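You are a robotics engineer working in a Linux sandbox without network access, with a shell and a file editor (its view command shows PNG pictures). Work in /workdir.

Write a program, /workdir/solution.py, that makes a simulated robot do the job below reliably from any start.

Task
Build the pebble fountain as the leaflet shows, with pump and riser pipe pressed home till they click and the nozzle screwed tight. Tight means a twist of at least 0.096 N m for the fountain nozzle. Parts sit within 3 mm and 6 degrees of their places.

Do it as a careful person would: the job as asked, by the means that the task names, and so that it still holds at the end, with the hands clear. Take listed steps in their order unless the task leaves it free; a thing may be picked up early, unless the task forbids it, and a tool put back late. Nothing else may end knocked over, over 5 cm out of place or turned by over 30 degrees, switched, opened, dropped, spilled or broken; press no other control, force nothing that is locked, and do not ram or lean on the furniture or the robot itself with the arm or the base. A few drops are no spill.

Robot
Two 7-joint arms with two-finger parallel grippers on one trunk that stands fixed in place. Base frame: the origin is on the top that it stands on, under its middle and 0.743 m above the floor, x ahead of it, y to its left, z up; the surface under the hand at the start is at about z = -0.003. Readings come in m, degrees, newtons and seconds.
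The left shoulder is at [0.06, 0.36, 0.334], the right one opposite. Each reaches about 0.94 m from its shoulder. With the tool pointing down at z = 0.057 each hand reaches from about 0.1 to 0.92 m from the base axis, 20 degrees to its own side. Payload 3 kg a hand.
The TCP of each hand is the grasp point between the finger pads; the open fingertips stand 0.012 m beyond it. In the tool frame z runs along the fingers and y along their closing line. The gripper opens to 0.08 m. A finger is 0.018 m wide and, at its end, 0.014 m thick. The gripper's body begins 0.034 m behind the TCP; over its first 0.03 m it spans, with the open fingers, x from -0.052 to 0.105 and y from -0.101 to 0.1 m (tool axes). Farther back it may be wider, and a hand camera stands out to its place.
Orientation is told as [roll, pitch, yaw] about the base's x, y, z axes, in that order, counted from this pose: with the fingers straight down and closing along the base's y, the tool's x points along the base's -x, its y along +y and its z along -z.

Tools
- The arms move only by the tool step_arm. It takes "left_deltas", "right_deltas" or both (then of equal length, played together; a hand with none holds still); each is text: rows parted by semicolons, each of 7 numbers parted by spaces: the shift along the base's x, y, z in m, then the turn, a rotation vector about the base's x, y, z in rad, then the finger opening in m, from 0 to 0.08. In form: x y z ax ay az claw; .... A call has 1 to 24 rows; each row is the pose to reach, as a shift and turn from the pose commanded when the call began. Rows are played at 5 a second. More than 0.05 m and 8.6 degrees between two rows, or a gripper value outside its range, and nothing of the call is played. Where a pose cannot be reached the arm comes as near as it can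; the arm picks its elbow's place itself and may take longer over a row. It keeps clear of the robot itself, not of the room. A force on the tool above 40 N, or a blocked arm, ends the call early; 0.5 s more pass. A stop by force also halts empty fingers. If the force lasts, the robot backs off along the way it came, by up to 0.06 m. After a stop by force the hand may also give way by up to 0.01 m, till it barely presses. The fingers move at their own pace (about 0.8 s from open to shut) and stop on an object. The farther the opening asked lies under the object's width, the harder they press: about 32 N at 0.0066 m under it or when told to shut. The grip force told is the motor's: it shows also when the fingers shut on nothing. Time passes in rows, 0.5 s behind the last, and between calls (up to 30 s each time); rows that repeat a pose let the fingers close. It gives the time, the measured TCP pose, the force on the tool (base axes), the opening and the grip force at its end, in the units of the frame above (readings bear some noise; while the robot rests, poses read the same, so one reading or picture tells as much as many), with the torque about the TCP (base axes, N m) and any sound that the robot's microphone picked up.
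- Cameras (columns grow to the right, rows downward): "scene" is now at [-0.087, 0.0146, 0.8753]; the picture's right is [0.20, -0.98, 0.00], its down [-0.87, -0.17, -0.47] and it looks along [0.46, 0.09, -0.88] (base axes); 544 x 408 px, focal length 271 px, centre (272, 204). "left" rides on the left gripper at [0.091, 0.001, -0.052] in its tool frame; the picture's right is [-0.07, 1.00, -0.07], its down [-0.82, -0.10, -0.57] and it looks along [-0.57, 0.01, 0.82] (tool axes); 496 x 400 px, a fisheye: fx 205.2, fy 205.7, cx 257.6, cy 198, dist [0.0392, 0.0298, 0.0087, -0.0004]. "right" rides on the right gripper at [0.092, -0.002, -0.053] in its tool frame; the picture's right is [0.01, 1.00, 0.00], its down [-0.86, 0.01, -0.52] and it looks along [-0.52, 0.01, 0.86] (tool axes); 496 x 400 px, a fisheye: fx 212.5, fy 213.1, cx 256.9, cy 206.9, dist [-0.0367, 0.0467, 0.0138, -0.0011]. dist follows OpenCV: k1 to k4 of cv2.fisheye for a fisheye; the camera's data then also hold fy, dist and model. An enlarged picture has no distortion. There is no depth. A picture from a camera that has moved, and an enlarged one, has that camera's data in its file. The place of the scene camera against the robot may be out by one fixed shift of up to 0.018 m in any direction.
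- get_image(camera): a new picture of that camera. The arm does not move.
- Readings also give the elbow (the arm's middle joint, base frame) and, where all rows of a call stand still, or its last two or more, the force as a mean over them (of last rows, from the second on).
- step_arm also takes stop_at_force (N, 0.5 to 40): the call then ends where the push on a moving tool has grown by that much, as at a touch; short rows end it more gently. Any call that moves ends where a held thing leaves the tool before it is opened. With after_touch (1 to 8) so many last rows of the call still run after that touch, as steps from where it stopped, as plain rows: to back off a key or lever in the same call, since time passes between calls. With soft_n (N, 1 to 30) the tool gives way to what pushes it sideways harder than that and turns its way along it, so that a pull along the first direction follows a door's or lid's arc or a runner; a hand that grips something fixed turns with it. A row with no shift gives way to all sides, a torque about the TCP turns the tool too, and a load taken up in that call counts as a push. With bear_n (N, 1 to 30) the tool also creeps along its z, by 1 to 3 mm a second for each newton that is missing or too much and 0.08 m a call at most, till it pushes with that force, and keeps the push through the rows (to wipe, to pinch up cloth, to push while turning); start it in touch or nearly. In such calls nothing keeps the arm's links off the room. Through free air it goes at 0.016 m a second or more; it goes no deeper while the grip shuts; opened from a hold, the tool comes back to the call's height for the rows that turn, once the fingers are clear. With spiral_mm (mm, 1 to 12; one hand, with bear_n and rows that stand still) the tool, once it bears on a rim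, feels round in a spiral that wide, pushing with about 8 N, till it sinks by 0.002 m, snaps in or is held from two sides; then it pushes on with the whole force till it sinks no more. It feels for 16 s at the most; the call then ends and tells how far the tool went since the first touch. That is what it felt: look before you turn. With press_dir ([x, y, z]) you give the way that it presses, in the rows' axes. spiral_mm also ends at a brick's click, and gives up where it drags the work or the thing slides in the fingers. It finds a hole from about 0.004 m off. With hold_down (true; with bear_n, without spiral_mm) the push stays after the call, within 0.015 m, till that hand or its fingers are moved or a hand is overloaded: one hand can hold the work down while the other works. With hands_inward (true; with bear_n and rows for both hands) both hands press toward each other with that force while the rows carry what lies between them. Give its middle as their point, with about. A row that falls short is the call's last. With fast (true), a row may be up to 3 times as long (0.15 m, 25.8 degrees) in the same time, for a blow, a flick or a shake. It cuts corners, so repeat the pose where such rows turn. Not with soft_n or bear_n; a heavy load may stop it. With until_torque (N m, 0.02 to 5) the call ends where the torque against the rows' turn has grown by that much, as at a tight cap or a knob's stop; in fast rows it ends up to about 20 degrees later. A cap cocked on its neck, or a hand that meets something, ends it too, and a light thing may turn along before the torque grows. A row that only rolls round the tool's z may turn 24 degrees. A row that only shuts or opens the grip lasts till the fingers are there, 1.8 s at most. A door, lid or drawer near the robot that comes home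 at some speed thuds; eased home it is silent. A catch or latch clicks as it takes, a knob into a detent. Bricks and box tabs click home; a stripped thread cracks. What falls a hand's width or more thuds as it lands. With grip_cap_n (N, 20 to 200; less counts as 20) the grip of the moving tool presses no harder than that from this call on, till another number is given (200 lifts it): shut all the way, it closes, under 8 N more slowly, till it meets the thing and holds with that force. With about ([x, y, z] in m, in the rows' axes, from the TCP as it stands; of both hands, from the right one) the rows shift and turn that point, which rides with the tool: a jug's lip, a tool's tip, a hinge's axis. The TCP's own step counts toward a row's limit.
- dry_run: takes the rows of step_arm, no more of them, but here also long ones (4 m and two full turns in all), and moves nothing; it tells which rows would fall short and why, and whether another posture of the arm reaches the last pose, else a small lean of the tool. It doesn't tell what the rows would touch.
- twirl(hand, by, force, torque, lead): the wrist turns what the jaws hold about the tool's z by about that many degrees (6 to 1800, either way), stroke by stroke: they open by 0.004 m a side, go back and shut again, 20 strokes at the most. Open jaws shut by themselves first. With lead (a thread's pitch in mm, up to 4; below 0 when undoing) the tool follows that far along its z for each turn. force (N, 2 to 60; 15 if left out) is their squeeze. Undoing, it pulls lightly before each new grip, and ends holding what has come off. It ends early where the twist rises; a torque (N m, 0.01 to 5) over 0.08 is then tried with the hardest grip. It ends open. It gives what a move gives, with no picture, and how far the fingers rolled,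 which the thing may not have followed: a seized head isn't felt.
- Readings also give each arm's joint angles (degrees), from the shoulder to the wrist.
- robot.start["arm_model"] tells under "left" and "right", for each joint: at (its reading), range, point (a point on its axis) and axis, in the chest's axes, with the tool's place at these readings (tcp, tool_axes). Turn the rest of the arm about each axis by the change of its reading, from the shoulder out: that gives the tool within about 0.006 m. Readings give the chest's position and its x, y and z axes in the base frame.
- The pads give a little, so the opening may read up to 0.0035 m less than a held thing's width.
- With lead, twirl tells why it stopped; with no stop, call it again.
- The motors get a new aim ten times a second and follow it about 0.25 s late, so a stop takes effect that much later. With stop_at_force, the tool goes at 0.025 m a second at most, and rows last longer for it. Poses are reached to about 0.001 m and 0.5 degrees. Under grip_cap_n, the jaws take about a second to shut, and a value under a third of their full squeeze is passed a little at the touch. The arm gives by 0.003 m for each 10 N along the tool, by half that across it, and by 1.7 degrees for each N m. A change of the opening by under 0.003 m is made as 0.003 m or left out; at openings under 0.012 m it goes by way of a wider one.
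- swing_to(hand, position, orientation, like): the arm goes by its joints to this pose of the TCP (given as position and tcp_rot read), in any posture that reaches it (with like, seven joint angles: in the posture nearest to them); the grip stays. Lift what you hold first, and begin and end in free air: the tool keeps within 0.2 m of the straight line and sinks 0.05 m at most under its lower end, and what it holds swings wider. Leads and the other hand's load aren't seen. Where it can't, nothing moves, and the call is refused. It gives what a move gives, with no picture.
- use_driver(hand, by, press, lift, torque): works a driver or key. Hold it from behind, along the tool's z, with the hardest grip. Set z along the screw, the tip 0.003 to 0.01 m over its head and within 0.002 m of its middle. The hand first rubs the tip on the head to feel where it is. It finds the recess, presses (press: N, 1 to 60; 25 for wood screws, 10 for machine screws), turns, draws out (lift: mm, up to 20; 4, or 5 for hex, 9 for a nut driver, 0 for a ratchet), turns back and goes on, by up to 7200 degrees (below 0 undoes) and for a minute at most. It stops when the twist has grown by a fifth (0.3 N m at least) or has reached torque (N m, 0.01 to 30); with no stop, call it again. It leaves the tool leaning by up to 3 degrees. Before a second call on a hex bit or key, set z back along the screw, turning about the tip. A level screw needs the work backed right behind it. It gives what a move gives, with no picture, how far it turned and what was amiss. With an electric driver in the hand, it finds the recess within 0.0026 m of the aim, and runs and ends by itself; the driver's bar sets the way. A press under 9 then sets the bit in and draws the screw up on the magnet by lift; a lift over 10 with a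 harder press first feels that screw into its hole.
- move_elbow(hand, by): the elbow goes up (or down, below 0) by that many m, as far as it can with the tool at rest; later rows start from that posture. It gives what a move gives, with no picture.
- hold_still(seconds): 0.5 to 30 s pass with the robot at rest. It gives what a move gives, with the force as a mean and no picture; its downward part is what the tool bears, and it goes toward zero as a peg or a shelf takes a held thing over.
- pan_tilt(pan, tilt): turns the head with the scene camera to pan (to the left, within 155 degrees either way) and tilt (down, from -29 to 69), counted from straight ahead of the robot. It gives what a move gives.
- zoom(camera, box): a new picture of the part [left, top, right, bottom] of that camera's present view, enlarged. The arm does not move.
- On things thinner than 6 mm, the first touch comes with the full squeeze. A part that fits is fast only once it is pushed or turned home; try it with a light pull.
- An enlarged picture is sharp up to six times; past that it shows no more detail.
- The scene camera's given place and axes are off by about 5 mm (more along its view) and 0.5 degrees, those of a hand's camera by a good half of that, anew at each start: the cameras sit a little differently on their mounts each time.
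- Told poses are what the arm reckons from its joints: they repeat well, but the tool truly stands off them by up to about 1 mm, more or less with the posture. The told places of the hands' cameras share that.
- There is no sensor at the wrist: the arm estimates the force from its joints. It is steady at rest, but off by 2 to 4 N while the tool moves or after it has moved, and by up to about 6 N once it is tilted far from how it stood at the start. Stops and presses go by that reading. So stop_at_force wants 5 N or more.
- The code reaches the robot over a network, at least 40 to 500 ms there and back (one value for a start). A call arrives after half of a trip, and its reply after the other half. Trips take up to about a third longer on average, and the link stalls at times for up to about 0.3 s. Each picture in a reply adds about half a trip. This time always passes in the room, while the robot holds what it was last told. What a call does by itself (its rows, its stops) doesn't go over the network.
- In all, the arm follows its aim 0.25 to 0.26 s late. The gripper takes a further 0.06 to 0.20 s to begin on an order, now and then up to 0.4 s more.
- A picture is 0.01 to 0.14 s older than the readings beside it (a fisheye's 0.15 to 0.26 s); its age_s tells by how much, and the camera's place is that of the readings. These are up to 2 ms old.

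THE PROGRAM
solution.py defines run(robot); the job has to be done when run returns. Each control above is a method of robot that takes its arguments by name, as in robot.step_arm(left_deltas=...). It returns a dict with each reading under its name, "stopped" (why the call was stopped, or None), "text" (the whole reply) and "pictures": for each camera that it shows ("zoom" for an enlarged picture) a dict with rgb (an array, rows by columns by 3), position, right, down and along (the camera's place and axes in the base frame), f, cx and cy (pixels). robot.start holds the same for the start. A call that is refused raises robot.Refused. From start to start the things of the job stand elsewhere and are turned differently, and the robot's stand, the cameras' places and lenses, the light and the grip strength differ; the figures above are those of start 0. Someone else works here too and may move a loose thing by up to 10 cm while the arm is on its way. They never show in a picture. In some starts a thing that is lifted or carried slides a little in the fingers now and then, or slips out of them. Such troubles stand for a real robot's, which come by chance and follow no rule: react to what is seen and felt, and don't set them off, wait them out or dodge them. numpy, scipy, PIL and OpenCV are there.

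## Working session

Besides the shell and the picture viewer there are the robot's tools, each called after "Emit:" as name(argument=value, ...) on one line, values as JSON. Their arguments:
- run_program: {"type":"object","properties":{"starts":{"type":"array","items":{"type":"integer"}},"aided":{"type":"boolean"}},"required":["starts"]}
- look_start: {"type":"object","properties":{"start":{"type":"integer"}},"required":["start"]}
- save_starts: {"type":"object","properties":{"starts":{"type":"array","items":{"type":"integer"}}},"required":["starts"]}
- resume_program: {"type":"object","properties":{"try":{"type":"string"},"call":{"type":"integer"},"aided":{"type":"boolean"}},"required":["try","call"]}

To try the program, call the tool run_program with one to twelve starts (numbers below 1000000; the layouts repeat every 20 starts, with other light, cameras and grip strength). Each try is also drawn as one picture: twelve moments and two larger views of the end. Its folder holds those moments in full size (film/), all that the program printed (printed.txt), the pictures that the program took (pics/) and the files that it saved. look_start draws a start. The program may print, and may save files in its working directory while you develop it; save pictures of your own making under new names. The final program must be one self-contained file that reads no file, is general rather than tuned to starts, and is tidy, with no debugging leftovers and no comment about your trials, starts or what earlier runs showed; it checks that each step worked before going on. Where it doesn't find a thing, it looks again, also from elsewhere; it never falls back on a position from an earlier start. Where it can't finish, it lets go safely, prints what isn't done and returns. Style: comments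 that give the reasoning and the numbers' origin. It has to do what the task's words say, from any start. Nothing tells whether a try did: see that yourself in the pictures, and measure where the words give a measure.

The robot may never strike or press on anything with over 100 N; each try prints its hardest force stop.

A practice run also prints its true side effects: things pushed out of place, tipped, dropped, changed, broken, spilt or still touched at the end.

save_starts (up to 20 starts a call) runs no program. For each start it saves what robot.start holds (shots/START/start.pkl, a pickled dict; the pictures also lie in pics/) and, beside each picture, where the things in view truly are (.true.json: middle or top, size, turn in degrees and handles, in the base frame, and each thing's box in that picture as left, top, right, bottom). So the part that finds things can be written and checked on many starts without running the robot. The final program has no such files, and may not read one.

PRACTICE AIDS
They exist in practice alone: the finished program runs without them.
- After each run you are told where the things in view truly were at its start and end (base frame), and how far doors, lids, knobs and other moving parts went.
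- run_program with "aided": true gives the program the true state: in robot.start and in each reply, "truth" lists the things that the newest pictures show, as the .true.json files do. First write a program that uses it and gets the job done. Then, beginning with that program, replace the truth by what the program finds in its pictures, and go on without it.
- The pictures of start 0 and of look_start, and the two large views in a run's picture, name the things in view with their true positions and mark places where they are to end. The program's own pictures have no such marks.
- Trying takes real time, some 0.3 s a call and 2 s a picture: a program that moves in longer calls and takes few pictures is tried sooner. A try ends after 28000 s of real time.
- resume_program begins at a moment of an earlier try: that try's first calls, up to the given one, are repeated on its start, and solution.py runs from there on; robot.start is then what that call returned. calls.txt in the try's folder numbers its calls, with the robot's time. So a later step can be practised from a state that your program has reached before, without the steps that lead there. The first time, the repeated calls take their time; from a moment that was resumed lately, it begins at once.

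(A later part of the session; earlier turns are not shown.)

```bash
cd /workdir && cat src/55_world.py
```

```text
# ---------------------------------------------------------------- what is where

# Qualities of sightings. Chance matches reach about 0.3, so anything under SURE needs a close look.
LEAST_QUALITY, SURE, JUST_MOVED, CLOSE_UP = 0.15, 0.35, 0.5, 1.0
TALLEST = 0.32  # m: the leaflets stand higher than anything else on the table


def best_of(things):
    return max(things, key=lambda thing: thing.quality, default=None)


def grouped(sightings):
    """The sightings of each thing, best first."""
    groups = []
    for thing in sorted(sightings, key=lambda thing: -thing.quality):
        group = next((group for group in groups if thing.clashes(group[0])), None)
        if group:
            group.append(thing)
        elif thing.quality > LEAST_QUALITY:
            groups.append([thing])
    return groups


def among(thing, others):
    return any(other.kind is thing.kind and other.clashes(thing) for other in others)


def share_out(sightings, kinds, mistaken):
    """Give each entry of `kinds` the thing that, over all pictures, looks most like it."""
    alike = [Thing(kind, thing.T, thing.scale, 0.7 * thing.quality)
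             for thing in sightings for kind in LOOK_ALIKES.get(thing.kind, [])]
    groups = grouped(thing for thing in sightings + alike if thing.kind in kinds and not among(thing, mistaken))
    merits = np.zeros((len(groups), len(kinds)))
    for row, group in zip(merits, groups):
        row[:] = [sum(thing.quality**2 for thing in group if thing.kind is kind) for kind in kinds]
        row *= group[0].quality**2 / row.max()
    return [best_of(thing for thing in groups[i] if thing.kind is kinds[j])
            for i, j in zip(*optimize.linear_sum_assignment(-merits)) if merits[i, j] > LEAST_QUALITY**2]


def level_of(thing, height=None):
    """The corners of a flat thing's top, or of the level at some height (mm) in it."""
    x, y, top = thing.kind.solids[0].max(0)
    return apply(thing.T, rectangle(x, y, height or top) * thing.scale / 1000)


def spots_on(level):
    return np.linspace(np.linspace(level[0], level[1], 20), np.linspace(level[3], level[2], 20), 10).reshape(-1, 3)


def tints_at(spots, pictures):
    """The tints at those of some spots that the pictures show."""
    return np.concatenate([p.sample(p.project(spots)[None], p.tints)[0][p.shows(spots)] for p in pictures])


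def searches_on(level, pictures):
    """Searches for what stands on a plain, level surface."""
    for picture in pictures:
        tints = tints_at(spots_on(level), [picture])
        if len(tints) > 20:
            plain = picture.silhouette([level]) & against(picture.tints, np.median(tints, 0), WOOD_SPREAD)[1]
            # Its own narrow sides are ground, too.
            sides = disc(2.5 * pixels_per_mm(picture, level.mean(0)))
            bare = cv2.morphologyEx(np.uint8(picture.bare | plain), cv2.MORPH_CLOSE, sides)
            yield Search(picture, bare > 0, level[0, 2], level)


def lowest_view(picture, cells, clear, size):
    """For each cell, the least height at which the picture looks past it at `clear` pixels."""
    # Half a cell is taken off, so that thin rods cannot slip between the cells.
    clear = cv2.erode(np.uint8(clear), disc(5 * size)) > 0
    heights = np.full(len(cells), TALLEST, np.float32)
    for level in np.arange(0, TALLEST, COARSE):
        cut = np.flatnonzero(heights > level)
        cut = cut[picture.marked(cells[cut] + level * UP, clear)]
        heights[cut[picture.shows(cells[cut] + level * UP, picture.robot)]] = level
    return heights


class World:
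    """What the program knows of the table, the cameras and the state of the build."""

    def __init__(self):
        self.mounts = {camera: np.eye(4) for camera in HANDS + ("scene",)}
        self.mat = {}  # its tone, for each camera
        self.tints = {}  # samples, for each kind
        self.basin = self.board = self.clutter = self.bare = None
        self.loose, self.leaflets, self.first_pictures, self.first_parts = [], [], [], []
        self.mistaken = []  # sightings that a close look did not bear out
        self.hemmed_in = []  # places of parts that seem out of reach, where more views may clear the map
        self.lost = {}  # for each kind of which a part has fallen, where that happened
        self.done = self.checked = 0  # how many parts have been put in, and how many steps are finished

    @property
    def table(self):
        return self.basin.place[2] if self.basin else 0.0  # the robot stands on the table's level

    @property
    def scale(self):
        return self.basin.scale

    def seated(self, step):
        """The part of a step where it belongs."""
        kind, x, z, yaw = step
        return Thing(kind, self.basin.T @ upright(np.array([x, 0, z]) * self.scale / 1000, yaw), self.scale)

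    def built(self):
        return [self.seated(step) for step in STEPS[:self.done]]

    def walls(self):
        return [self.basin.T @ pose(rotation=self.scale * np.eye(3)) @ B for B in WALLS]

    def fountain(self):
        """Boxes round what stands of it."""
        return self.walls() + [B for thing in self.built() for B in thing.boxes()]

    def fitted(self, kind):
        return next(thing for thing in self.built() if thing.kind is kind)

    def take_back(self):
        """The last part is not in after all."""
        self.done -= 1
        self.lost[STEPS[self.done][0]] = self.basin.place

    def things(self):
        return [thing for thing in (self.basin, self.board, *self.built(), *self.loose) if thing]

    def mark_ground(self, camera, pictures, anew=False):
        """Mark the mat in a whole picture and in enlarged parts of it, which have a colour cast of their own."""
        whole, cells = pictures[0], map_cells(COARSE, self.table).reshape(-1, 3)
        if anew or camera not in self.mat:
            self.mat[camera] = mat_tone(whole, self.table, self.mat.get(camera))
        whole.tints, whole.bare = against(tones(whole), self.mat[camera], MAT_SPREAD)
        for picture in pictures[1:]:
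            image, common = tones(picture), cells[picture.holds(picture.project(cells))]
            near, far = (p.sample(p.project(common)[None], x)[0] for p, x in ((picture, image), (whole, whole.tints)))
            on_mat = whole.marked(common, whole.bare)
            tone = np.median(near[on_mat] if on_mat.sum() > 50 else near - far, 0)
            picture.tints, picture.bare = against(image, tone, MAT_SPREAD)
        return pictures

    def spot_basin(self, pictures, scales):
        """The best sighting of the basin, the same way round as before.

        At first its x axis is taken to the robot's right, as the leaflet shows it to a reader."""
        seen = best_of(thing for picture in pictures
                       for thing in Search(picture, picture.bare, self.table).sightings(BASIN, scales))
        if seen is None or seen.quality < LEAST_QUALITY:
            raise Trouble("the basin is not to be seen")
        before = yaw_of(self.basin.T) if self.basin else -90
        return seen.at(upright(seen.place, before + wrap(yaw_of(seen.T) - before, 180)))

    def reconcile(self, hand, fits):
        """Set the aim of a hand's camera so that its views of the basin agree; returns the basin as they show it."""
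        mount = self.mounts[hand]

        def unpack(x):
            return Thing(BASIN, upright(x[:3] / 1000, x[3]), x[4]), nudged(mount, np.r_[0, 0, 0, x[5:], 0])

        def misses(x):
            """In units of what an arm is out by from one posture to the next: 1 mm and a quarter of a degree."""
            basin, aimed = unpack(x)
            for fit in fits:
                carrier, eye = fit.pictures[0].carrier, fit.pictures[0].eye
                seen = pose(eye + (fit.T[:3, 3] - eye) * basin.scale / fit.scale, fit.T[:3, :3])
                miss = inverse(basin.T) @ carrier @ aimed @ inverse(carrier @ mount) @ seen
                yield from np.r_[1000 * miss[:3, 3], 4 * np.degrees(rotvec(miss[:3, :3]))]

        guess = np.r_[1000 * fits[0].T[:3, 3], yaw_of(fits[0].T), 1, 0, 0]
        best = optimize.least_squares(lambda x: list(misses(x)), guess)
        print('  in cal', best.x, '%.3f' % best.x[4], 1000 * mount[:3, 3], '%.1f' % abs(best.fun).max(), file=LOG)  #DEV
        if len(fits) < 3 or min(fit.support for fit in fits) < 0.6 or abs(best.fun).max() > 4:
            raise Trouble("the views of the basin do not agree")
        basin, self.mounts[hand] = unpack(best.x)
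        return basin

    def line_up_scene(self, pictures):
        """Correct the scene camera's place by the basin, which the hands have measured."""
        whole = pictures[0]
        seen = self.spot_basin([whole], self.scale * np.array([0.97, 1, 1.03]))
        eye = self.basin.place + (whole.eye - seen.place) * self.scale / seen.scale
        for picture in pictures:
            picture.remount(pose(apply(inverse(whole.carrier), eye)))
        Fit(BASIN.shape + BAYS, pictures, self.basin.T, self.scale, doubt(mount=(10, 0.3, 0.3)))
        self.mounts["scene"] = whole.mount

    def follow_basin(self, seen, pictures):
        """Take up a new place of the basin if it has been moved. A sighting may be out by the width of its rim."""
        if seen.quality > SURE and not np.allclose(seen.T, self.basin.T, atol=[0.03] * 3 + [0.006]):
            guesses = [self.basin.T, seen.T] + [seen.T @ pose(by) for by in circle(0.007, 0, 4)]
            T = best_fit(BASIN, pictures, guesses, self.scale, doubt(across=5, yaw=2), 5).T
            if not np.allclose(T, self.basin.T, atol=[0.01] * 3 + [0.002]):
                self.basin.T = T

    def take_stock(self, pictures):
        """Find everything anew in the pictures of a survey, of which the first is the head's."""
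        wholes = [picture for picture in pictures if picture.whole]
        self.follow_basin(self.spot_basin(wholes, [self.scale]), pictures)
        unscreened = list(map(copy, pictures))
        close = [picture for picture in unscreened if not picture.whole]
        for picture in pictures:
            picture.screens = picture.screens + [B for thing in [self.basin] + self.built() for B in thing.boxes()]
        self.find_leaflets(pictures)
        kinds = [step[0] for step in STEPS[self.done:]]
        found = self.weighed(self.find_parts(kinds, pictures), close)
        known = [thing for thing in self.loose if not thing.fallen]
        self.loose = share_out(found, kinds, self.mistaken)
        for thing in self.loose:
            thing.fallen = thing.kind in self.lost and not among(thing, known)
            if thing.quality > SURE and not self.first_pictures:
                self.learn_tints(thing, close)
        if not self.first_pictures:
            self.first_pictures, self.first_parts = unscreened, list(map(copy, self.loose))
        self.map_clutter(wholes)

    def learn_tints(self, thing, pictures):
        """Keep a part's tints, to know it by in any pose if it should fall."""
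        for picture in pictures:
            if picture.shows(thing.core()).all():
                tints = picture.tints[picture.silhouette(thing.solids()) & ~picture.bare]
                self.tints.setdefault(thing.kind, []).extend(tints[::1 + len(tints) // 1000])

    def blob_views(self, part, pictures, things):
        """Each picture with its patches of the part's colour, leaving out those that are known things."""
        known = [solid for thing in things if thing.quality > SURE and not thing.fallen and thing.kind is not DECK
                 for solid in thing.solids()]
        return [(picture, blobs(part, self.tints[part.kind], picture, known)) for picture in pictures if not picture.whole]

    def leads(self, kind, pictures):
        """Where a fallen part may be: at patches of its colour that are new, or where its shape was seen."""
        seen = [thing for thing in self.loose if thing.kind is kind and thing.fallen]
        if kind is PIPE:
            return [best_of([self.fallen_pipe(pictures)] + seen)]
        if kind not in self.tints:
            return seen
        part = Thing(kind, np.eye(4), self.scale, LEAST_QUALITY, fallen=True)
        now = self.blob_views(part, pictures, self.loose + self.built())
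        cells = (map_cells(0.006, self.table)[:, :, None] + np.arange(0.008, 0.22, 0.012)[:, None] * UP).reshape(-1, 3)
        reach = np.median(kind.halves) / 1000 + 0.004
        propped = cKDTree(skin(self.fountain(), 0.006)).query(cells, distance_upper_bound=reach)[0] < reach
        cells = cells[(cells[:, 2] < self.table + 0.035) | propped]
        cells = cells[np.argsort(-blob_votes(now, cells, occlusion=False))[:5000]]
        then = self.blob_views(part, self.first_pictures, self.first_parts)
        scores, leads = blob_votes(now, cells, occlusion=True) - blob_votes(then, cells, occlusion=True), []
        while len(leads) < 3 and scores.max() > 0.05:
            leads.append(part.posed(cells[scores.argmax()], np.eye(3)))
            leads[-1].score = scores.max()  #DEV
            scores[np.hypot(*(cells - leads[-1].place).T[:2]) < 0.02 + kind.radius / 1000] = 0
        sure = [thing for thing in seen if thing.quality > SURE and any(map(thing.overlaps, leads))]
        return sure or leads[:1] + seen + leads[1:]

    def close_up(self, part, pictures):
        """A fallen part as close pictures show it."""
        if part.kind is PIPE:
            return traced(part, pictures)
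        steps = np.linspace(-0.03, 0.03, 25)
        cells = part.middle + np.array(list(product(steps, steps, 2 * steps)))
        cells = cells[cells[:, 2] > self.table]
        votes = blob_votes(self.blob_views(part, pictures, self.loose + self.built()), cells, occlusion=True)
        middle = cells[votes >= 0.93 * votes.max()].mean(0)
        return pose_of(part, middle, self.tints[part.kind], pictures)

    def fallen_pipe(self, pictures):
        """A pipe that has fallen may lean on things at any slope, or have landed on its foot anywhere."""
        middle, axis, quality = copper_rod(pictures, self.first_pictures, self.table)
        print('  in rod %.2f' % quality, middle, axis, file=LOG)  #DEV
        pipe = Thing(PIPE, upright([*middle[:2], self.table], 0), self.scale, quality, fallen=True)
        if abs(axis[2]) < 0.94:
            return pipe.posed(middle, between(UP, axis))
        for ground in filter(pipe.overlaps, [self.board, self.basin] + self.loose):
            if ground.kind in (BOARD, BASIN, DECK):
                pipe.T[2, 3] = level_of(ground, BASIN_FLOOR * (ground is self.basin))[0, 2]
        return pipe

    def weighed(self, sightings, pictures):
        """What was not counted to the kit at first is less likely ours if it lay there then, or lies far off."""
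        earlier = [picture for picture in self.first_pictures if not picture.whole]
        for thing in sightings:
            if self.first_parts and thing.quality > LEAST_QUALITY and not any(map(thing.clashes, self.first_parts)):
                then, now = (tints_at(thing.core(), some) for some in (earlier, pictures))
                old = len(then) and len(now) and np.linalg.norm((now.mean(0) - then.mean(0)) / WOOD_SPREAD) < 1
                if old or all(np.linalg.norm(thing.place - part.place) > 0.25 for part in self.first_parts):
                    thing.quality *= 0.6
        return sightings

    def find_board(self, searches, pictures):
        """Other kits have such boards as well; ours is the one with the pipe on it."""
        found = []
        for board, *_ in grouped(thing for search in searches for thing in search.sightings(BOARD, [self.scale]))[:3]:
            board.T = best_fit(BOARD, pictures, [board.T], self.scale, doubt(5, yaw=3), 6).T
            pipes = [pipe.quality for search in searches_on(level_of(board), pictures)
                     for pipe in search.sightings(PIPE, [self.scale])]
            board.quality += 2 * max(pipes, default=0) + bool(self.board and self.board.overlaps(board))
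            found.append(board)
        if not found:
            raise Trouble("the board that holds the pipe is not to be seen")
        self.board = best_of(found)

    def find_leaflets(self, pictures):
        self.leaflets = []
        for T, scale in islice(Search(pictures[0], pictures[0].bare, self.table).leaflets(), 2):
            fit = Fit(LEAFLET.shape, pictures, T, scale, doubt(across=10, yaw=3, size=3), 10)
            in_view = pictures[0].shows(model_edges(LEAFLET.shape, fit.T, fit.scale, pictures[0])[0]).mean()
            self.debug = getattr(self, 'debug', []) + [round(fit.support * in_view, 2)]  #DEV
            if fit.support * in_view > (0.65 if self.leaflets else 0.45):  # a second one is mostly hidden
                self.leaflets.append(Thing(LEAFLET, fit.T, fit.scale))

    def find_parts(self, kinds, pictures):
        """Sightings of parts that lie free on the mat or on the board."""
        on_mat = [Search(picture, picture.bare, self.table) for picture in pictures]
        close = [picture for picture in pictures if not picture.whole]
        self.find_board(on_mat, close)
        on_board = list(searches_on(level_of(self.board), close))
        found = []
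        for kind in dict.fromkeys(kinds):
            for search in on_mat + on_board:
                if kind is DECK or not search.picture.whole:
                    found += [thing for thing in search.sightings(kind, [self.scale])
                              if thing.overlaps(self.board) == (search in on_board) and not thing.overlaps(self.basin)]
        self.all = found  #DEV
        return found

    def map_clutter(self, pictures):
        """Whatever is not known counts as tall, until a picture shows ground or a known thing behind it."""
        cells = map_cells(COARSE, self.table).reshape(-1, 3)
        known = [solid for thing in self.things() if thing.quality > SURE for solid in thing.solids()]
        wood = self.board and np.median(tints_at(spots_on(level_of(self.board)), pictures), 0)
        over_mat, over_wood = [], []
        for picture in pictures:
            size = pixels_per_mm(picture, picture.eye * [1, 1, 0])
            clear = picture.bare | picture.silhouette(known, 2 + 9 * size)
            over_mat.append(lowest_view(picture, cells, clear, size))
            if self.board:
                lightness = cv2.morphologyEx(picture.tints[..., 2], cv2.MORPH_GRADIENT, disc(1))
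                flat = (np.linalg.norm((picture.tints - wood) / WOOD_SPREAD, axis=2) < 1) & (lightness < 0.15)
                flat = cv2.dilate(cv2.erode(np.uint8(flat), disc(8 * size)), disc(2 + 12 * size)) > 0
                over_wood.append(lowest_view(picture, cells, clear | flat, size))
        heights = np.min(over_mat, 0)
        if over_wood:  # plain wood in two pictures is a board, with at most some small parts on it
            heights = np.minimum(heights, np.maximum(np.sort(over_wood, 0)[1], 0.02))
        bare = np.any([picture.marked(cells, picture.bare) & picture.shows(cells) for picture in pictures], 0)
        self.clutter, self.bare = (x.reshape(map_cells(COARSE, 0).shape[:2]) for x in (heights, bare))

    def surroundings(self):
        """Heights above the table on the coarse map: the clutter, and the wall along the mat's far edge."""
        cells = map_cells(COARSE, 0)[..., :2]
        patches = ndimage.label(ndimage.binary_opening(self.bare, iterations=2))[0]
        near = patches[(patches > 0) & (abs(cells[..., 0] - 0.25) < 0.2)]
        mat = cv2.approxPolyDP(cv2.convexHull(np.float32(cells[np.isin(patches, near)])), COARSE, True)[:, 0]
        normals = (np.roll(mat, -1, 0) - mat)[:, ::-1] * [1, -1]
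        ahead = unit(normals[np.argmax(normals[:, 0])])
        axes = np.array([ahead, ahead[::-1] * [-1, 1]]).T
        beyond, before = cells @ axes - (mat @ axes).max(0), (mat @ axes).min(0) - cells @ axes
        heights = self.clutter.copy()
        # Nothing stands on the table's rim, in the gap beside it or on the robot's side of it.
        heights[(before[..., 0] > -0.03) | (beyond[..., 0] > -0.01) | (abs(before[..., 1] - 0.02) < 0.06)] = 0
        for x, y, radius in ROBOT_FEET:
            heights[np.linalg.norm(cells - [x, y], axis=2) < radius] = 0
        for leaflet in self.leaflets:  # their shape is known better than the map has it
            x, y, _ = np.moveaxis(apply(inverse(leaflet.T), map_cells(COARSE, 0)), 2, 0)
            heights[(x > -0.03) & (abs(y) < 0.03 + LEAFLET_FACE[0, 1] * leaflet.scale / 1000)] = 0
        heights[beyond[..., 0] > 0.005] = 9
        return heights
```

```bash
cd /workdir && cat src/50_find.py
```

```text
# ---------------------------------------------------------------- finding things

# The stretch of table that is mapped (m): all that the hands can reach.
MAP_FROM, MAP_TO = np.array([-0.3, -1.1]), np.array([1.1, 1.1])
FINE, COARSE = 0.002, 0.01


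def map_cells(step, z):
    x, y = (low + step * np.arange(round((high - low) / step)) for low, high in zip(MAP_FROM, MAP_TO))
    return np.stack(np.meshgrid(x, y, [z], indexing="ij"), -1)[:, :, 0]


def tones(picture):
    """For each pixel, in logarithms: green over red, green over blue, and lightness."""
    log = np.log(picture.smooth() + DARK_LEVEL)
    return np.dstack([log[..., 1] - log[..., 0], log[..., 1] - log[..., 2], log.mean(2)])


# How far the tones of a bare surface stray: shade changes its lightness far more than its hue.
MAT_SPREAD, WOOD_SPREAD = np.array([0.08, 0.12, 1.1]), np.array([0.1, 0.18, 0.3])


def mat_tone(picture, table, known):
    """The mat is the greenest of the common tones on the table ahead, if that is in view."""
    points = map_cells(0.02, table)[20:48, 30:80].reshape(-1, 3)
    found = picture.sample(picture.project(points[picture.shows(points)])[None], tones(picture))[0]
    if len(found) < 50:
        return known
    scaled = found / MAT_SPREAD
    common = cKDTree(scaled).query_ball_point(scaled, 0.5, return_length=True)
    return found[np.argmax(common * (common > common.max() / 4) * np.exp(10 * found[:, 0]))]


def against(pixels, tone, spread):
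    """The pixels' tones less a surface's, which first settles on this picture, and where they match it."""
    off = pixels - tone
    for _ in range(2):
        near = off[::4, ::4][np.linalg.norm(off[::4, ::4] / spread, axis=2) < 1]
        if len(near) > 300:
            off -= np.median(near, 0)
    # Shade goes deeper than sheen goes bright.
    return off, np.linalg.norm(np.maximum(off * [1, 1, 1.5], -off) / spread, axis=2) < 1


class Thing:
    def __init__(self, kind, T, scale, quality=1.0, fallen=False):
        self.kind, self.T, self.scale, self.quality, self.fallen = kind, T, scale, quality, fallen

    @property
    def place(self):
        return self.T[:3, 3]

    @property
    def middle(self):
        return apply(self.T, self.kind.waist * self.scale / 1000 * UP)

    @property
    def top(self):
        return max(solid[:, 2].max() for solid in self.solids())

    @property
    def bottom(self):
        return min(solid[:, 2].min() for solid in self.solids())

    @property
    def tumbled(self):
        return tilt_of(self.T) > 4

    def at(self, T):
        return Thing(self.kind, T, self.scale, self.quality, self.fallen)

    def posed(self, middle, rotation):
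        return self.at(pose(middle, rotation) @ pose(-self.kind.waist * self.scale / 1000 * UP))

    def resting(self, rotation):
        """The thing so turned, on the level of the origin and right over that."""
        return self.posed(-self.posed(0 * UP, rotation).bottom * UP, rotation)

    def solids(self):
        return [apply(self.T, solid * self.scale / 1000) for solid in self.kind.solids]

    def boxes(self):
        return [self.T @ box(*(self.scale * np.array([s.min(0), s.max(0)]).T)) for s in self.kind.solids]

    def core(self):
        """Points well inside its main body."""
        body = self.solids()[0]
        return 0.7 * body + 0.3 * body.mean(0)

    def footprint(self):
        return cv2.convexHull(np.float32(1000 * self.solids()[0][:, :2]))

    def overlaps(self, other):
        a, b = self.footprint(), other.footprint()
        return cv2.intersectConvexConvex(a, b)[0] > 0.2 * min(cv2.contourArea(a), cv2.contourArea(b))

    def clashes(self, other):
        """Whether both claim the same room, rather than that one lies on the other."""
        a, b = (thing.solids()[0][:, 2] for thing in (self, other))
        return min(a.max(), b.max()) > max(a.min(), b.min()) + 0.001 and self.overlaps(other)


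def edge_image(picture, bare, blur):
    return np.dstack([np.log(picture.smooth(blur) + DARK_LEVEL) @ OPPONENT.T,
                      cv2.GaussianBlur(np.float32(bare), (0, 0), blur)])


def edge_scores(shape, T, scale, shifts, apart, picture, image):
    """The contrast between `apart` px inside and outside a shape's edges, for each of some shifts."""
    points, directions = (x[::3] for x in model_edges(shape, T, scale, picture))
    across = max(1.0, apart) * edge_pixels(picture, points, directions)[1]
    pixels = picture.project(points + shifts[:, None])
    change = picture.sample(pixels + across, image) - picture.sample(pixels - across, image)
    contrast = np.linalg.norm(change[..., :3], axis=2)
    return np.mean((contrast / (contrast + 0.15) + abs(change[..., 3])) * picture.holds(pixels), 1)


def best_match(shape, scale, places, yaws, step, picture, image):
    """The place and turn at which a shape's edges meet the most contrast; places are `step` mm apart."""
    middle = places.mean(0)
    apart = 0.8 * step * pixels_per_mm(picture, model_edges(shape, upright(middle), scale, picture)[0].mean(0))
    best = -1, None, scale
    for yaw in yaws:
        score = edge_scores(shape, upright(middle, yaw), scale, places - middle, apart, picture, image)
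        if score.max() > best[0]:
            best = score.max(), upright(places[score.argmax()], yaw), scale
    return best


def match_near(shape, thing, picture, far, turned=0):
    """The best pose for a shape within `far` mm and `turned` degrees of where a thing is thought to be."""
    steps = np.linspace(-far, far, 21) / 1000
    places = thing.place + np.stack(np.meshgrid(steps, steps, [0]), -1).reshape(-1, 3)
    step, yaws = far / 10, yaw_of(thing.T) + np.arange(-turned, turned + 1, 2)
    size = pixels_per_mm(picture, model_edges(shape, thing.T, thing.scale, picture)[0].mean(0))
    image = edge_image(picture, np.zeros(picture.rgb.shape[:2]), 0.4 * step * size)
    return best_match(shape, thing.scale, places, yaws, step, picture, image)[1]


class Search:
    """Looks for parts that stand at height z in one picture; `bare` marks the empty ground in it."""

    def __init__(self, picture, bare, z, within=None):
        self.picture, self.bare, self.z = picture, bare, z
        coarse = map_cells(5 * COARSE, z)
        if within is None:
            within = coarse[picture.holds(picture.project(coarse), 0)]
        low, high = within.min(0) - 0.05, within.max(0) + 0.05
        self.cells = np.stack(np.meshgrid(*(np.arange(low[k], high[k], FINE) for k in (0, 1)), [z],
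                                          indexing="ij"), -1)[:, :, 0]
        # Ground that shows through a part's hole (13 mm) does not count as ground.
        ground = cv2.medianBlur(np.uint8(picture.marked(self.cells, bare)), 3)
        self.ground = cv2.morphologyEx(ground, cv2.MORPH_OPEN, disc(0.007 / FINE))
        self.tints = picture.sample(picture.project(self.cells), picture.tints)
        self.inland = 1000 * FINE * cv2.distanceTransform(1 - self.ground, cv2.DIST_L2, 5).clip(0, 999)

    def patches(self, kind, step):
        """Groups of places where an island in the ground is about as wide as the part."""
        body = kind.solids[0]
        half_width, height = np.ptp(body[:, :2], axis=0).min() / 2, body[:, 2].max()
        around = 2 * int((min(kind.radius, 3 * half_width) + 0.3 * height + 15) / 1000 / FINE) + 1
        # A straight shore leaves this share of ground in the window; an island leaves more.
        shore = 0.5 - self.inland / (1000 * FINE * around)
        fits = cv2.blur(np.float32(self.ground), (around, around)) > shore + 0.05
        fits &= (self.inland > 0.75 * half_width) & (self.inland < 1.15 * half_width + 0.5 * height + 3)
        fits &= cv2.blur(np.float32(kind.coloured(self.tints)), (int(half_width / 500 / FINE),) * 2) > 0.3
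        every = max(1, round(step / 1000 / FINE))
        labels, count = ndimage.label(fits[::every, ::every], np.ones((3, 3)))
        eye = self.picture.eye
        for label, window in enumerate(ndimage.find_objects(labels), 1):
            places = self.cells[::every, ::every][window][labels[window] == label]
            yield places + (eye - places) * [1, 1, 0] * height / 2000 / (eye[2] - self.z)

    def standing_free(self, thing):
        """The share of a thing's silhouette that is not ground and has ground just outside it."""
        picture = self.picture
        inside = picture.silhouette(thing.solids())
        if not inside.any():
            return 0.0
        out = (cv2.distanceTransform(np.uint8(~inside), cv2.DIST_L2, 3) - 1.5) / pixels_per_mm(picture, thing.place)
        # A shiny part tints the ground for some 5 mm around it.
        return self.bare[(out > 3) & (out < 9)].mean() * (1 - self.bare[inside].mean())

    def sightings(self, kind, scales):
        """All that may be such a part, each with a quality of up to 1; of several scales, the best is refined."""
        step = max(2.0, kind.radius / 25)
        yaws = np.linspace(0, 180, int(kind.radius / step) + 4 if kind.period else 1, endpoint=False)
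        image = edge_image(self.picture, self.bare, 0.7 + 0.15 * step)
        matches = [(*max((best_match(kind.rough, scale, places, yaws, step, self.picture, image)
                          for scale in scales), key=first), places) for places in self.patches(kind, step)]
        sigma = doubt(across=2 * step, yaw=10 * bool(kind.period), size=len(scales) - 1)
        found = []
        for score, T, scale, places in sorted(matches, key=first)[-5:]:
            if score > 0.55:
                # The circles of a round part also match each other, so its island's middle is tried too.
                guesses = [T] if kind.period else [T, upright(places.mean(0))]
                fit = best_fit(kind, [self.picture], guesses, scale, sigma, step, rough=True)
                thing = Thing(kind, fit.T, fit.scale)
                thing.quality = fit.closeness * fit.seen ** 0.5 * (0.2 + 0.8 * self.standing_free(thing))
                thing.pic = self.picture  #DEV
                found.append(thing)
        return found

    def leaflets(self):
        """Poses and scales for the leaflets: pale cards that face the robot, with ground at their lower edge."""
        shore = self.cells[::2, ::2][abs(self.inland[::2, ::2] - 4) < 3]
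        middle = shore + LEAFLET_FACE.mean(0) / 1000
        pale = LEAFLET.coloured(self.picture.tints) & ~self.bare
        pale = cv2.blur(np.float32(pale), (int(250 * pixels_per_mm(self.picture, middle.mean(0))),) * 2)
        shore = shore[self.picture.marked(middle, pale > 0.5) & self.picture.shows(middle)]
        image, yaws = edge_image(self.picture, self.bare, 1.2), np.arange(-30, 31, 2)
        while len(shore):
            _, T, scale = max((best_match(LEAFLET.shape, scale, shore, yaws, 6, self.picture, image)
                               for scale in np.arange(0.85, 1.2, 0.03)), key=first)
            shore = shore[np.linalg.norm(shore - T[:3, 3], axis=1) > 0.4]
            yield T, scale


def closest(fits):
    return max(fits, key=lambda fit: fit.closeness)


def best_fit(kind, pictures, guesses, *more, rough=False):
    """The two ends of a pebble, or of the board, differ only a little, so both are tried."""
    shape, ways = kind.rough if rough else kind.shape, (0, 180) if kind.period == 360 else (0,)
    return closest(Fit(shape, pictures, T @ upright([0, 0, 0], way), *more) for T in guesses for way in ways)


def ground_scale(picture):
    """Pixels a mm, where the picture's middle meets the table."""
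    return pixels_per_mm(picture, picture.eye - picture.T[:3, 2] * picture.eye[2] / picture.T[2, 2])


def likeness(picture, samples):
    """For each pixel, from 0 to 1: how much more common its tint is among the samples than in the picture."""
    def bins(tints):
        return tuple(np.clip(np.divide(tints, [0.06, 0.07, 0.12]) + 30, 0, 59).astype(int).reshape(-1, 3).T)

    def spread(tints):
        counts = np.zeros((60, 60, 60))
        np.add.at(counts, bins(tints), 1)
        return ndimage.gaussian_filter(counts / counts.sum(), 1)

    part, whole = spread(samples), spread(picture.tints[::3, ::3])
    return np.float32(part / (part + 2 * whole + 2e-5))[bins(picture.tints)].reshape(picture.bare.shape) * ~picture.bare


def blobs(part, samples, picture, known):
    """How much each pixel is the middle of a patch of the part's size and colour; and which show known things."""
    size, taken = ground_scale(picture), picture.silhouette(known, 4 * ground_scale(picture))
    like = likeness(picture, samples) * ~taken
    small, large = np.sort(part.kind.halves)[1:]
    inner, outer = (cv2.blur(like, (1 + 2 * int(radius * size),) * 2) for radius in (0.8 * small, 1.5 * large + 8))
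    return np.maximum(inner - 1.5 * outer, 0), taken


def blob_votes(views, points, occlusion):
    """For each point in space, the mean of `blobs` over the pictures that can tell."""
    votes, voters = np.zeros(len(points)), np.ones(len(points))
    for picture, (image, taken) in views:
        tells = picture.marked(points, ~taken) & (picture.shows(points) if occlusion else True)
        votes += tells * picture.marked(points, image)
        voters += tells
    return votes / (voters if occlusion else np.sqrt(voters))


def attitudes(kind):
    """Rotations some 18 degrees apart that cover the ways in which a part can lie, as far as its outline tells."""
    k = np.arange(60 if kind.period else 120)
    z, around = 1 - k / 59.5, 2.4 * k  # the golden angle spreads the axes evenly
    axes = np.c_[np.sqrt(1 - z**2) * np.cos(around), np.sqrt(1 - z**2) * np.sin(around), z]
    return [between(UP, axis) @ turn(UP, yaw) for axis in axes for yaw in range(0, 180, 15 if kind.period else 180)]


def likeliest_poses(part, pictures, images, step):
    """The part in each attitude, shifted by up to `step` mm to where its edges meet most contrast; the best first."""
    shifts, rated = np.array(list(product((-1, 0, 1), repeat=3))) * step / 1000, []
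    aparts = [0.8 * step * pixels_per_mm(picture, part.middle) for picture in pictures]
    for guess in (part.posed(part.middle, rotation) for rotation in attitudes(part.kind)):
        score = sum(edge_scores(part.kind.rough, guess.T, part.scale, shifts, *view)
                    for view in zip(aparts, pictures, images))
        rated.append((score.max(), shifted(guess.T, shifts[score.argmax()])))
    return [T for _, T in sorted(rated, key=first, reverse=True)]


def pose_of(part, middle, samples, pictures):
    """A part that may lie anyhow about `middle`, as close pictures show it; `samples` are its tints."""
    kind, like = part.kind, [likeness(picture, samples) for picture in pictures]
    step = max(2.0, kind.radius / 12)

    def fitted(T, tilt=8, reach=step):
        return Fit(kind.shape, pictures, T, part.scale, doubt(3, 3, tilt, 8), reach)

    def evidence(fit):
        """Edges that are not there reach a closeness of 0.35. In doubt, a part is the right way up."""
        return (fit.closeness - 0.35 + 0.02 * fit.T[2, 2]) * fit.count

    images = [edge_image(picture, mask, 0.4 * step * pixels_per_mm(picture, part.middle))
              for picture, mask in zip(pictures, like)]
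    guesses = [part.T] + likeliest_poses(part.posed(middle, np.eye(3)), pictures, images, step)[:12]
    rough = part.at(max(map(fitted, guesses), key=evidence).T)
    ways_round = [rough.T[:3, :3] * signs for signs in ((1, 1, 1), (-1, -1, 1), (1, -1, -1), (-1, 1, -1))]
    fit = max((fitted(rough.posed(rough.middle, rotation).T) for rotation in ways_round
               if kind not in REVERSIBLE or rotation[2, 2] >= 0), key=evidence)
    found = part.at(fit.T)
    level = fitted(found.posed(found.middle, between(fit.T[:3, 2], UP) @ fit.T[:3, :3]).T, 0)
    if tilt_of(fit.T) < 20 and level.closeness > fit.closeness - 0.08:  # two more freedoms alone gain up to that
        fit, found = level, part.at(level.T)
    coloured = np.mean([mask[picture.silhouette(found.solids())].mean() for picture, mask in zip(pictures, like)])
    found.quality = fit.support * min(1.0, coloured / 0.3)
    found.fit, found.coloured = fit, coloured  #DEV
    return found


def orange(picture, size, blur):
    """Copper is more orange than anything it can lie on, in light or shade; `size` is in px a mm, `blur` in mm."""
    image = np.float32(np.log(picture.smooth(0.7) + DARK_LEVEL) @ [1.5, -1, -0.5])
    without_highlights = cv2.morphologyEx(image, cv2.MORPH_CLOSE, disc(2.5 * size))
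    return cv2.GaussianBlur(without_highlights, (0, 0), blur * size)


def copper_bars(pictures, cells):
    """For each cell in space, the share of the pictures that show a narrow bar of copper there."""
    votes, voters = np.zeros(cells.shape[:-1]), np.full(cells.shape[:-1], 2.0)
    for picture in pictures:
        size = ground_scale(picture)
        bars = cv2.morphologyEx(orange(picture, size, 1.2), cv2.MORPH_TOPHAT, disc(11 * size))
        bars = cv2.dilate(np.clip(bars / 0.5, 0, 1), disc(4 * size))  # the cameras disagree by about that many mm
        pixels = picture.project(cells.reshape(len(cells), -1, 3))
        held = picture.holds(pixels).reshape(votes.shape)
        votes += held * picture.sample(pixels, bars).reshape(votes.shape)
        voters += held
    return votes / voters


def copper_rod(pictures, earlier, table):
    """The middle, axis and quality of the best line of copper; one that was there earlier counts for less."""
    cells = map_cells(COARSE, table + 0.006)[:, :, None] + COARSE * np.arange(19)[:, None] * UP
    new = copper_bars(pictures, cells) - 0.6 * copper_bars(earlier, cells)
    best = np.column_stack(np.unravel_index(np.argsort(-new.ravel())[:250], new.shape))
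    a, b = (best[k] for k in np.triu_indices(len(best), 1))
    middles, axes = (a + b) / 2, unit(b - a)
    lines = (middles + np.arange(-8, 9)[:, None, None] * axes).T  # the pipe is 17 cells long
    scores = np.mean(ndimage.map_coordinates(new, lines, order=1, mode="nearest") * (lines[2] > -0.7), 1)
    return cells[0, 0, 0] + COARSE * middles[scores.argmax()], axes[scores.argmax()], scores.max()


def copper_view(picture, pipe, reach):
    """What `outline_contrast` needs of a picture, to compare it `reach` mm inside and outside the pipe's outline."""
    size = pixels_per_mm(picture, pipe.middle)
    return picture, orange(picture, size, 0.7 * reach), size * reach


def outline_contrast(pipe, picture, image, reach):
    """How much more copper there is inside a pipe's outline than outside it; 1 if that is plain all round."""
    steps = []
    for edges in pipe.kind.shape:
        points, directions = model_edges([edges], pipe.T, pipe.scale, picture)
        pixels, normals = edge_pixels(picture, points, directions)
        outward = normals * np.sign(np.sum(normals * (pixels - pixels.mean(0))))
        inside, outside = picture.sample(pixels + np.multiply.outer([-reach, reach], outward), image)
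        steps.append(np.tanh((inside - outside) / 0.3) * picture.holds(pixels))
    return np.concatenate(steps).mean()


def traced(pipe, pictures):
    """The fallen pipe, laid onto some close pictures from coarse to fine, with either end ahead."""
    def at(x):
        return pipe.posed(x[:3] / 1000, between(UP, x[3:]))

    def misfit(x, views):
        return -np.mean([outline_contrast(at(x), *view) for view in views]) + (np.linalg.norm(x[3:]) / 80 - 1) ** 2

    start = np.r_[1000 * pipe.middle, 80 * pipe.T[:3, 2]]
    guesses = [start + np.r_[up * UP, slope * UP] for up in (-8, 4, 16) for slope in (-6, 6)]
    for reach in (5, 2.5, 1.2):
        views = [copper_view(picture, pipe, reach) for picture in pictures]
        found = [optimize.minimize(misfit, x, (views,), "Nelder-Mead", tol=0.2,
                                   options=dict(initial_simplex=x + 2 * reach * np.eye(7, 6))) for x in guesses]
        best = min(found, key=lambda result: result.fun)
        guesses = [best.x, best.x * [1, 1, 1, -1, -1, -1]]
    print('  in traced', np.round([-best.fun for best in found], 2), best.x[:3], '%.1f tilt %.1f' % (yaw_of(at(best.x).T), tilt_of(at(best.x).T)), file=LOG)  #DEV
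    return Thing(pipe.kind, at(best.x).T, pipe.scale, -best.fun, fallen=True)
```

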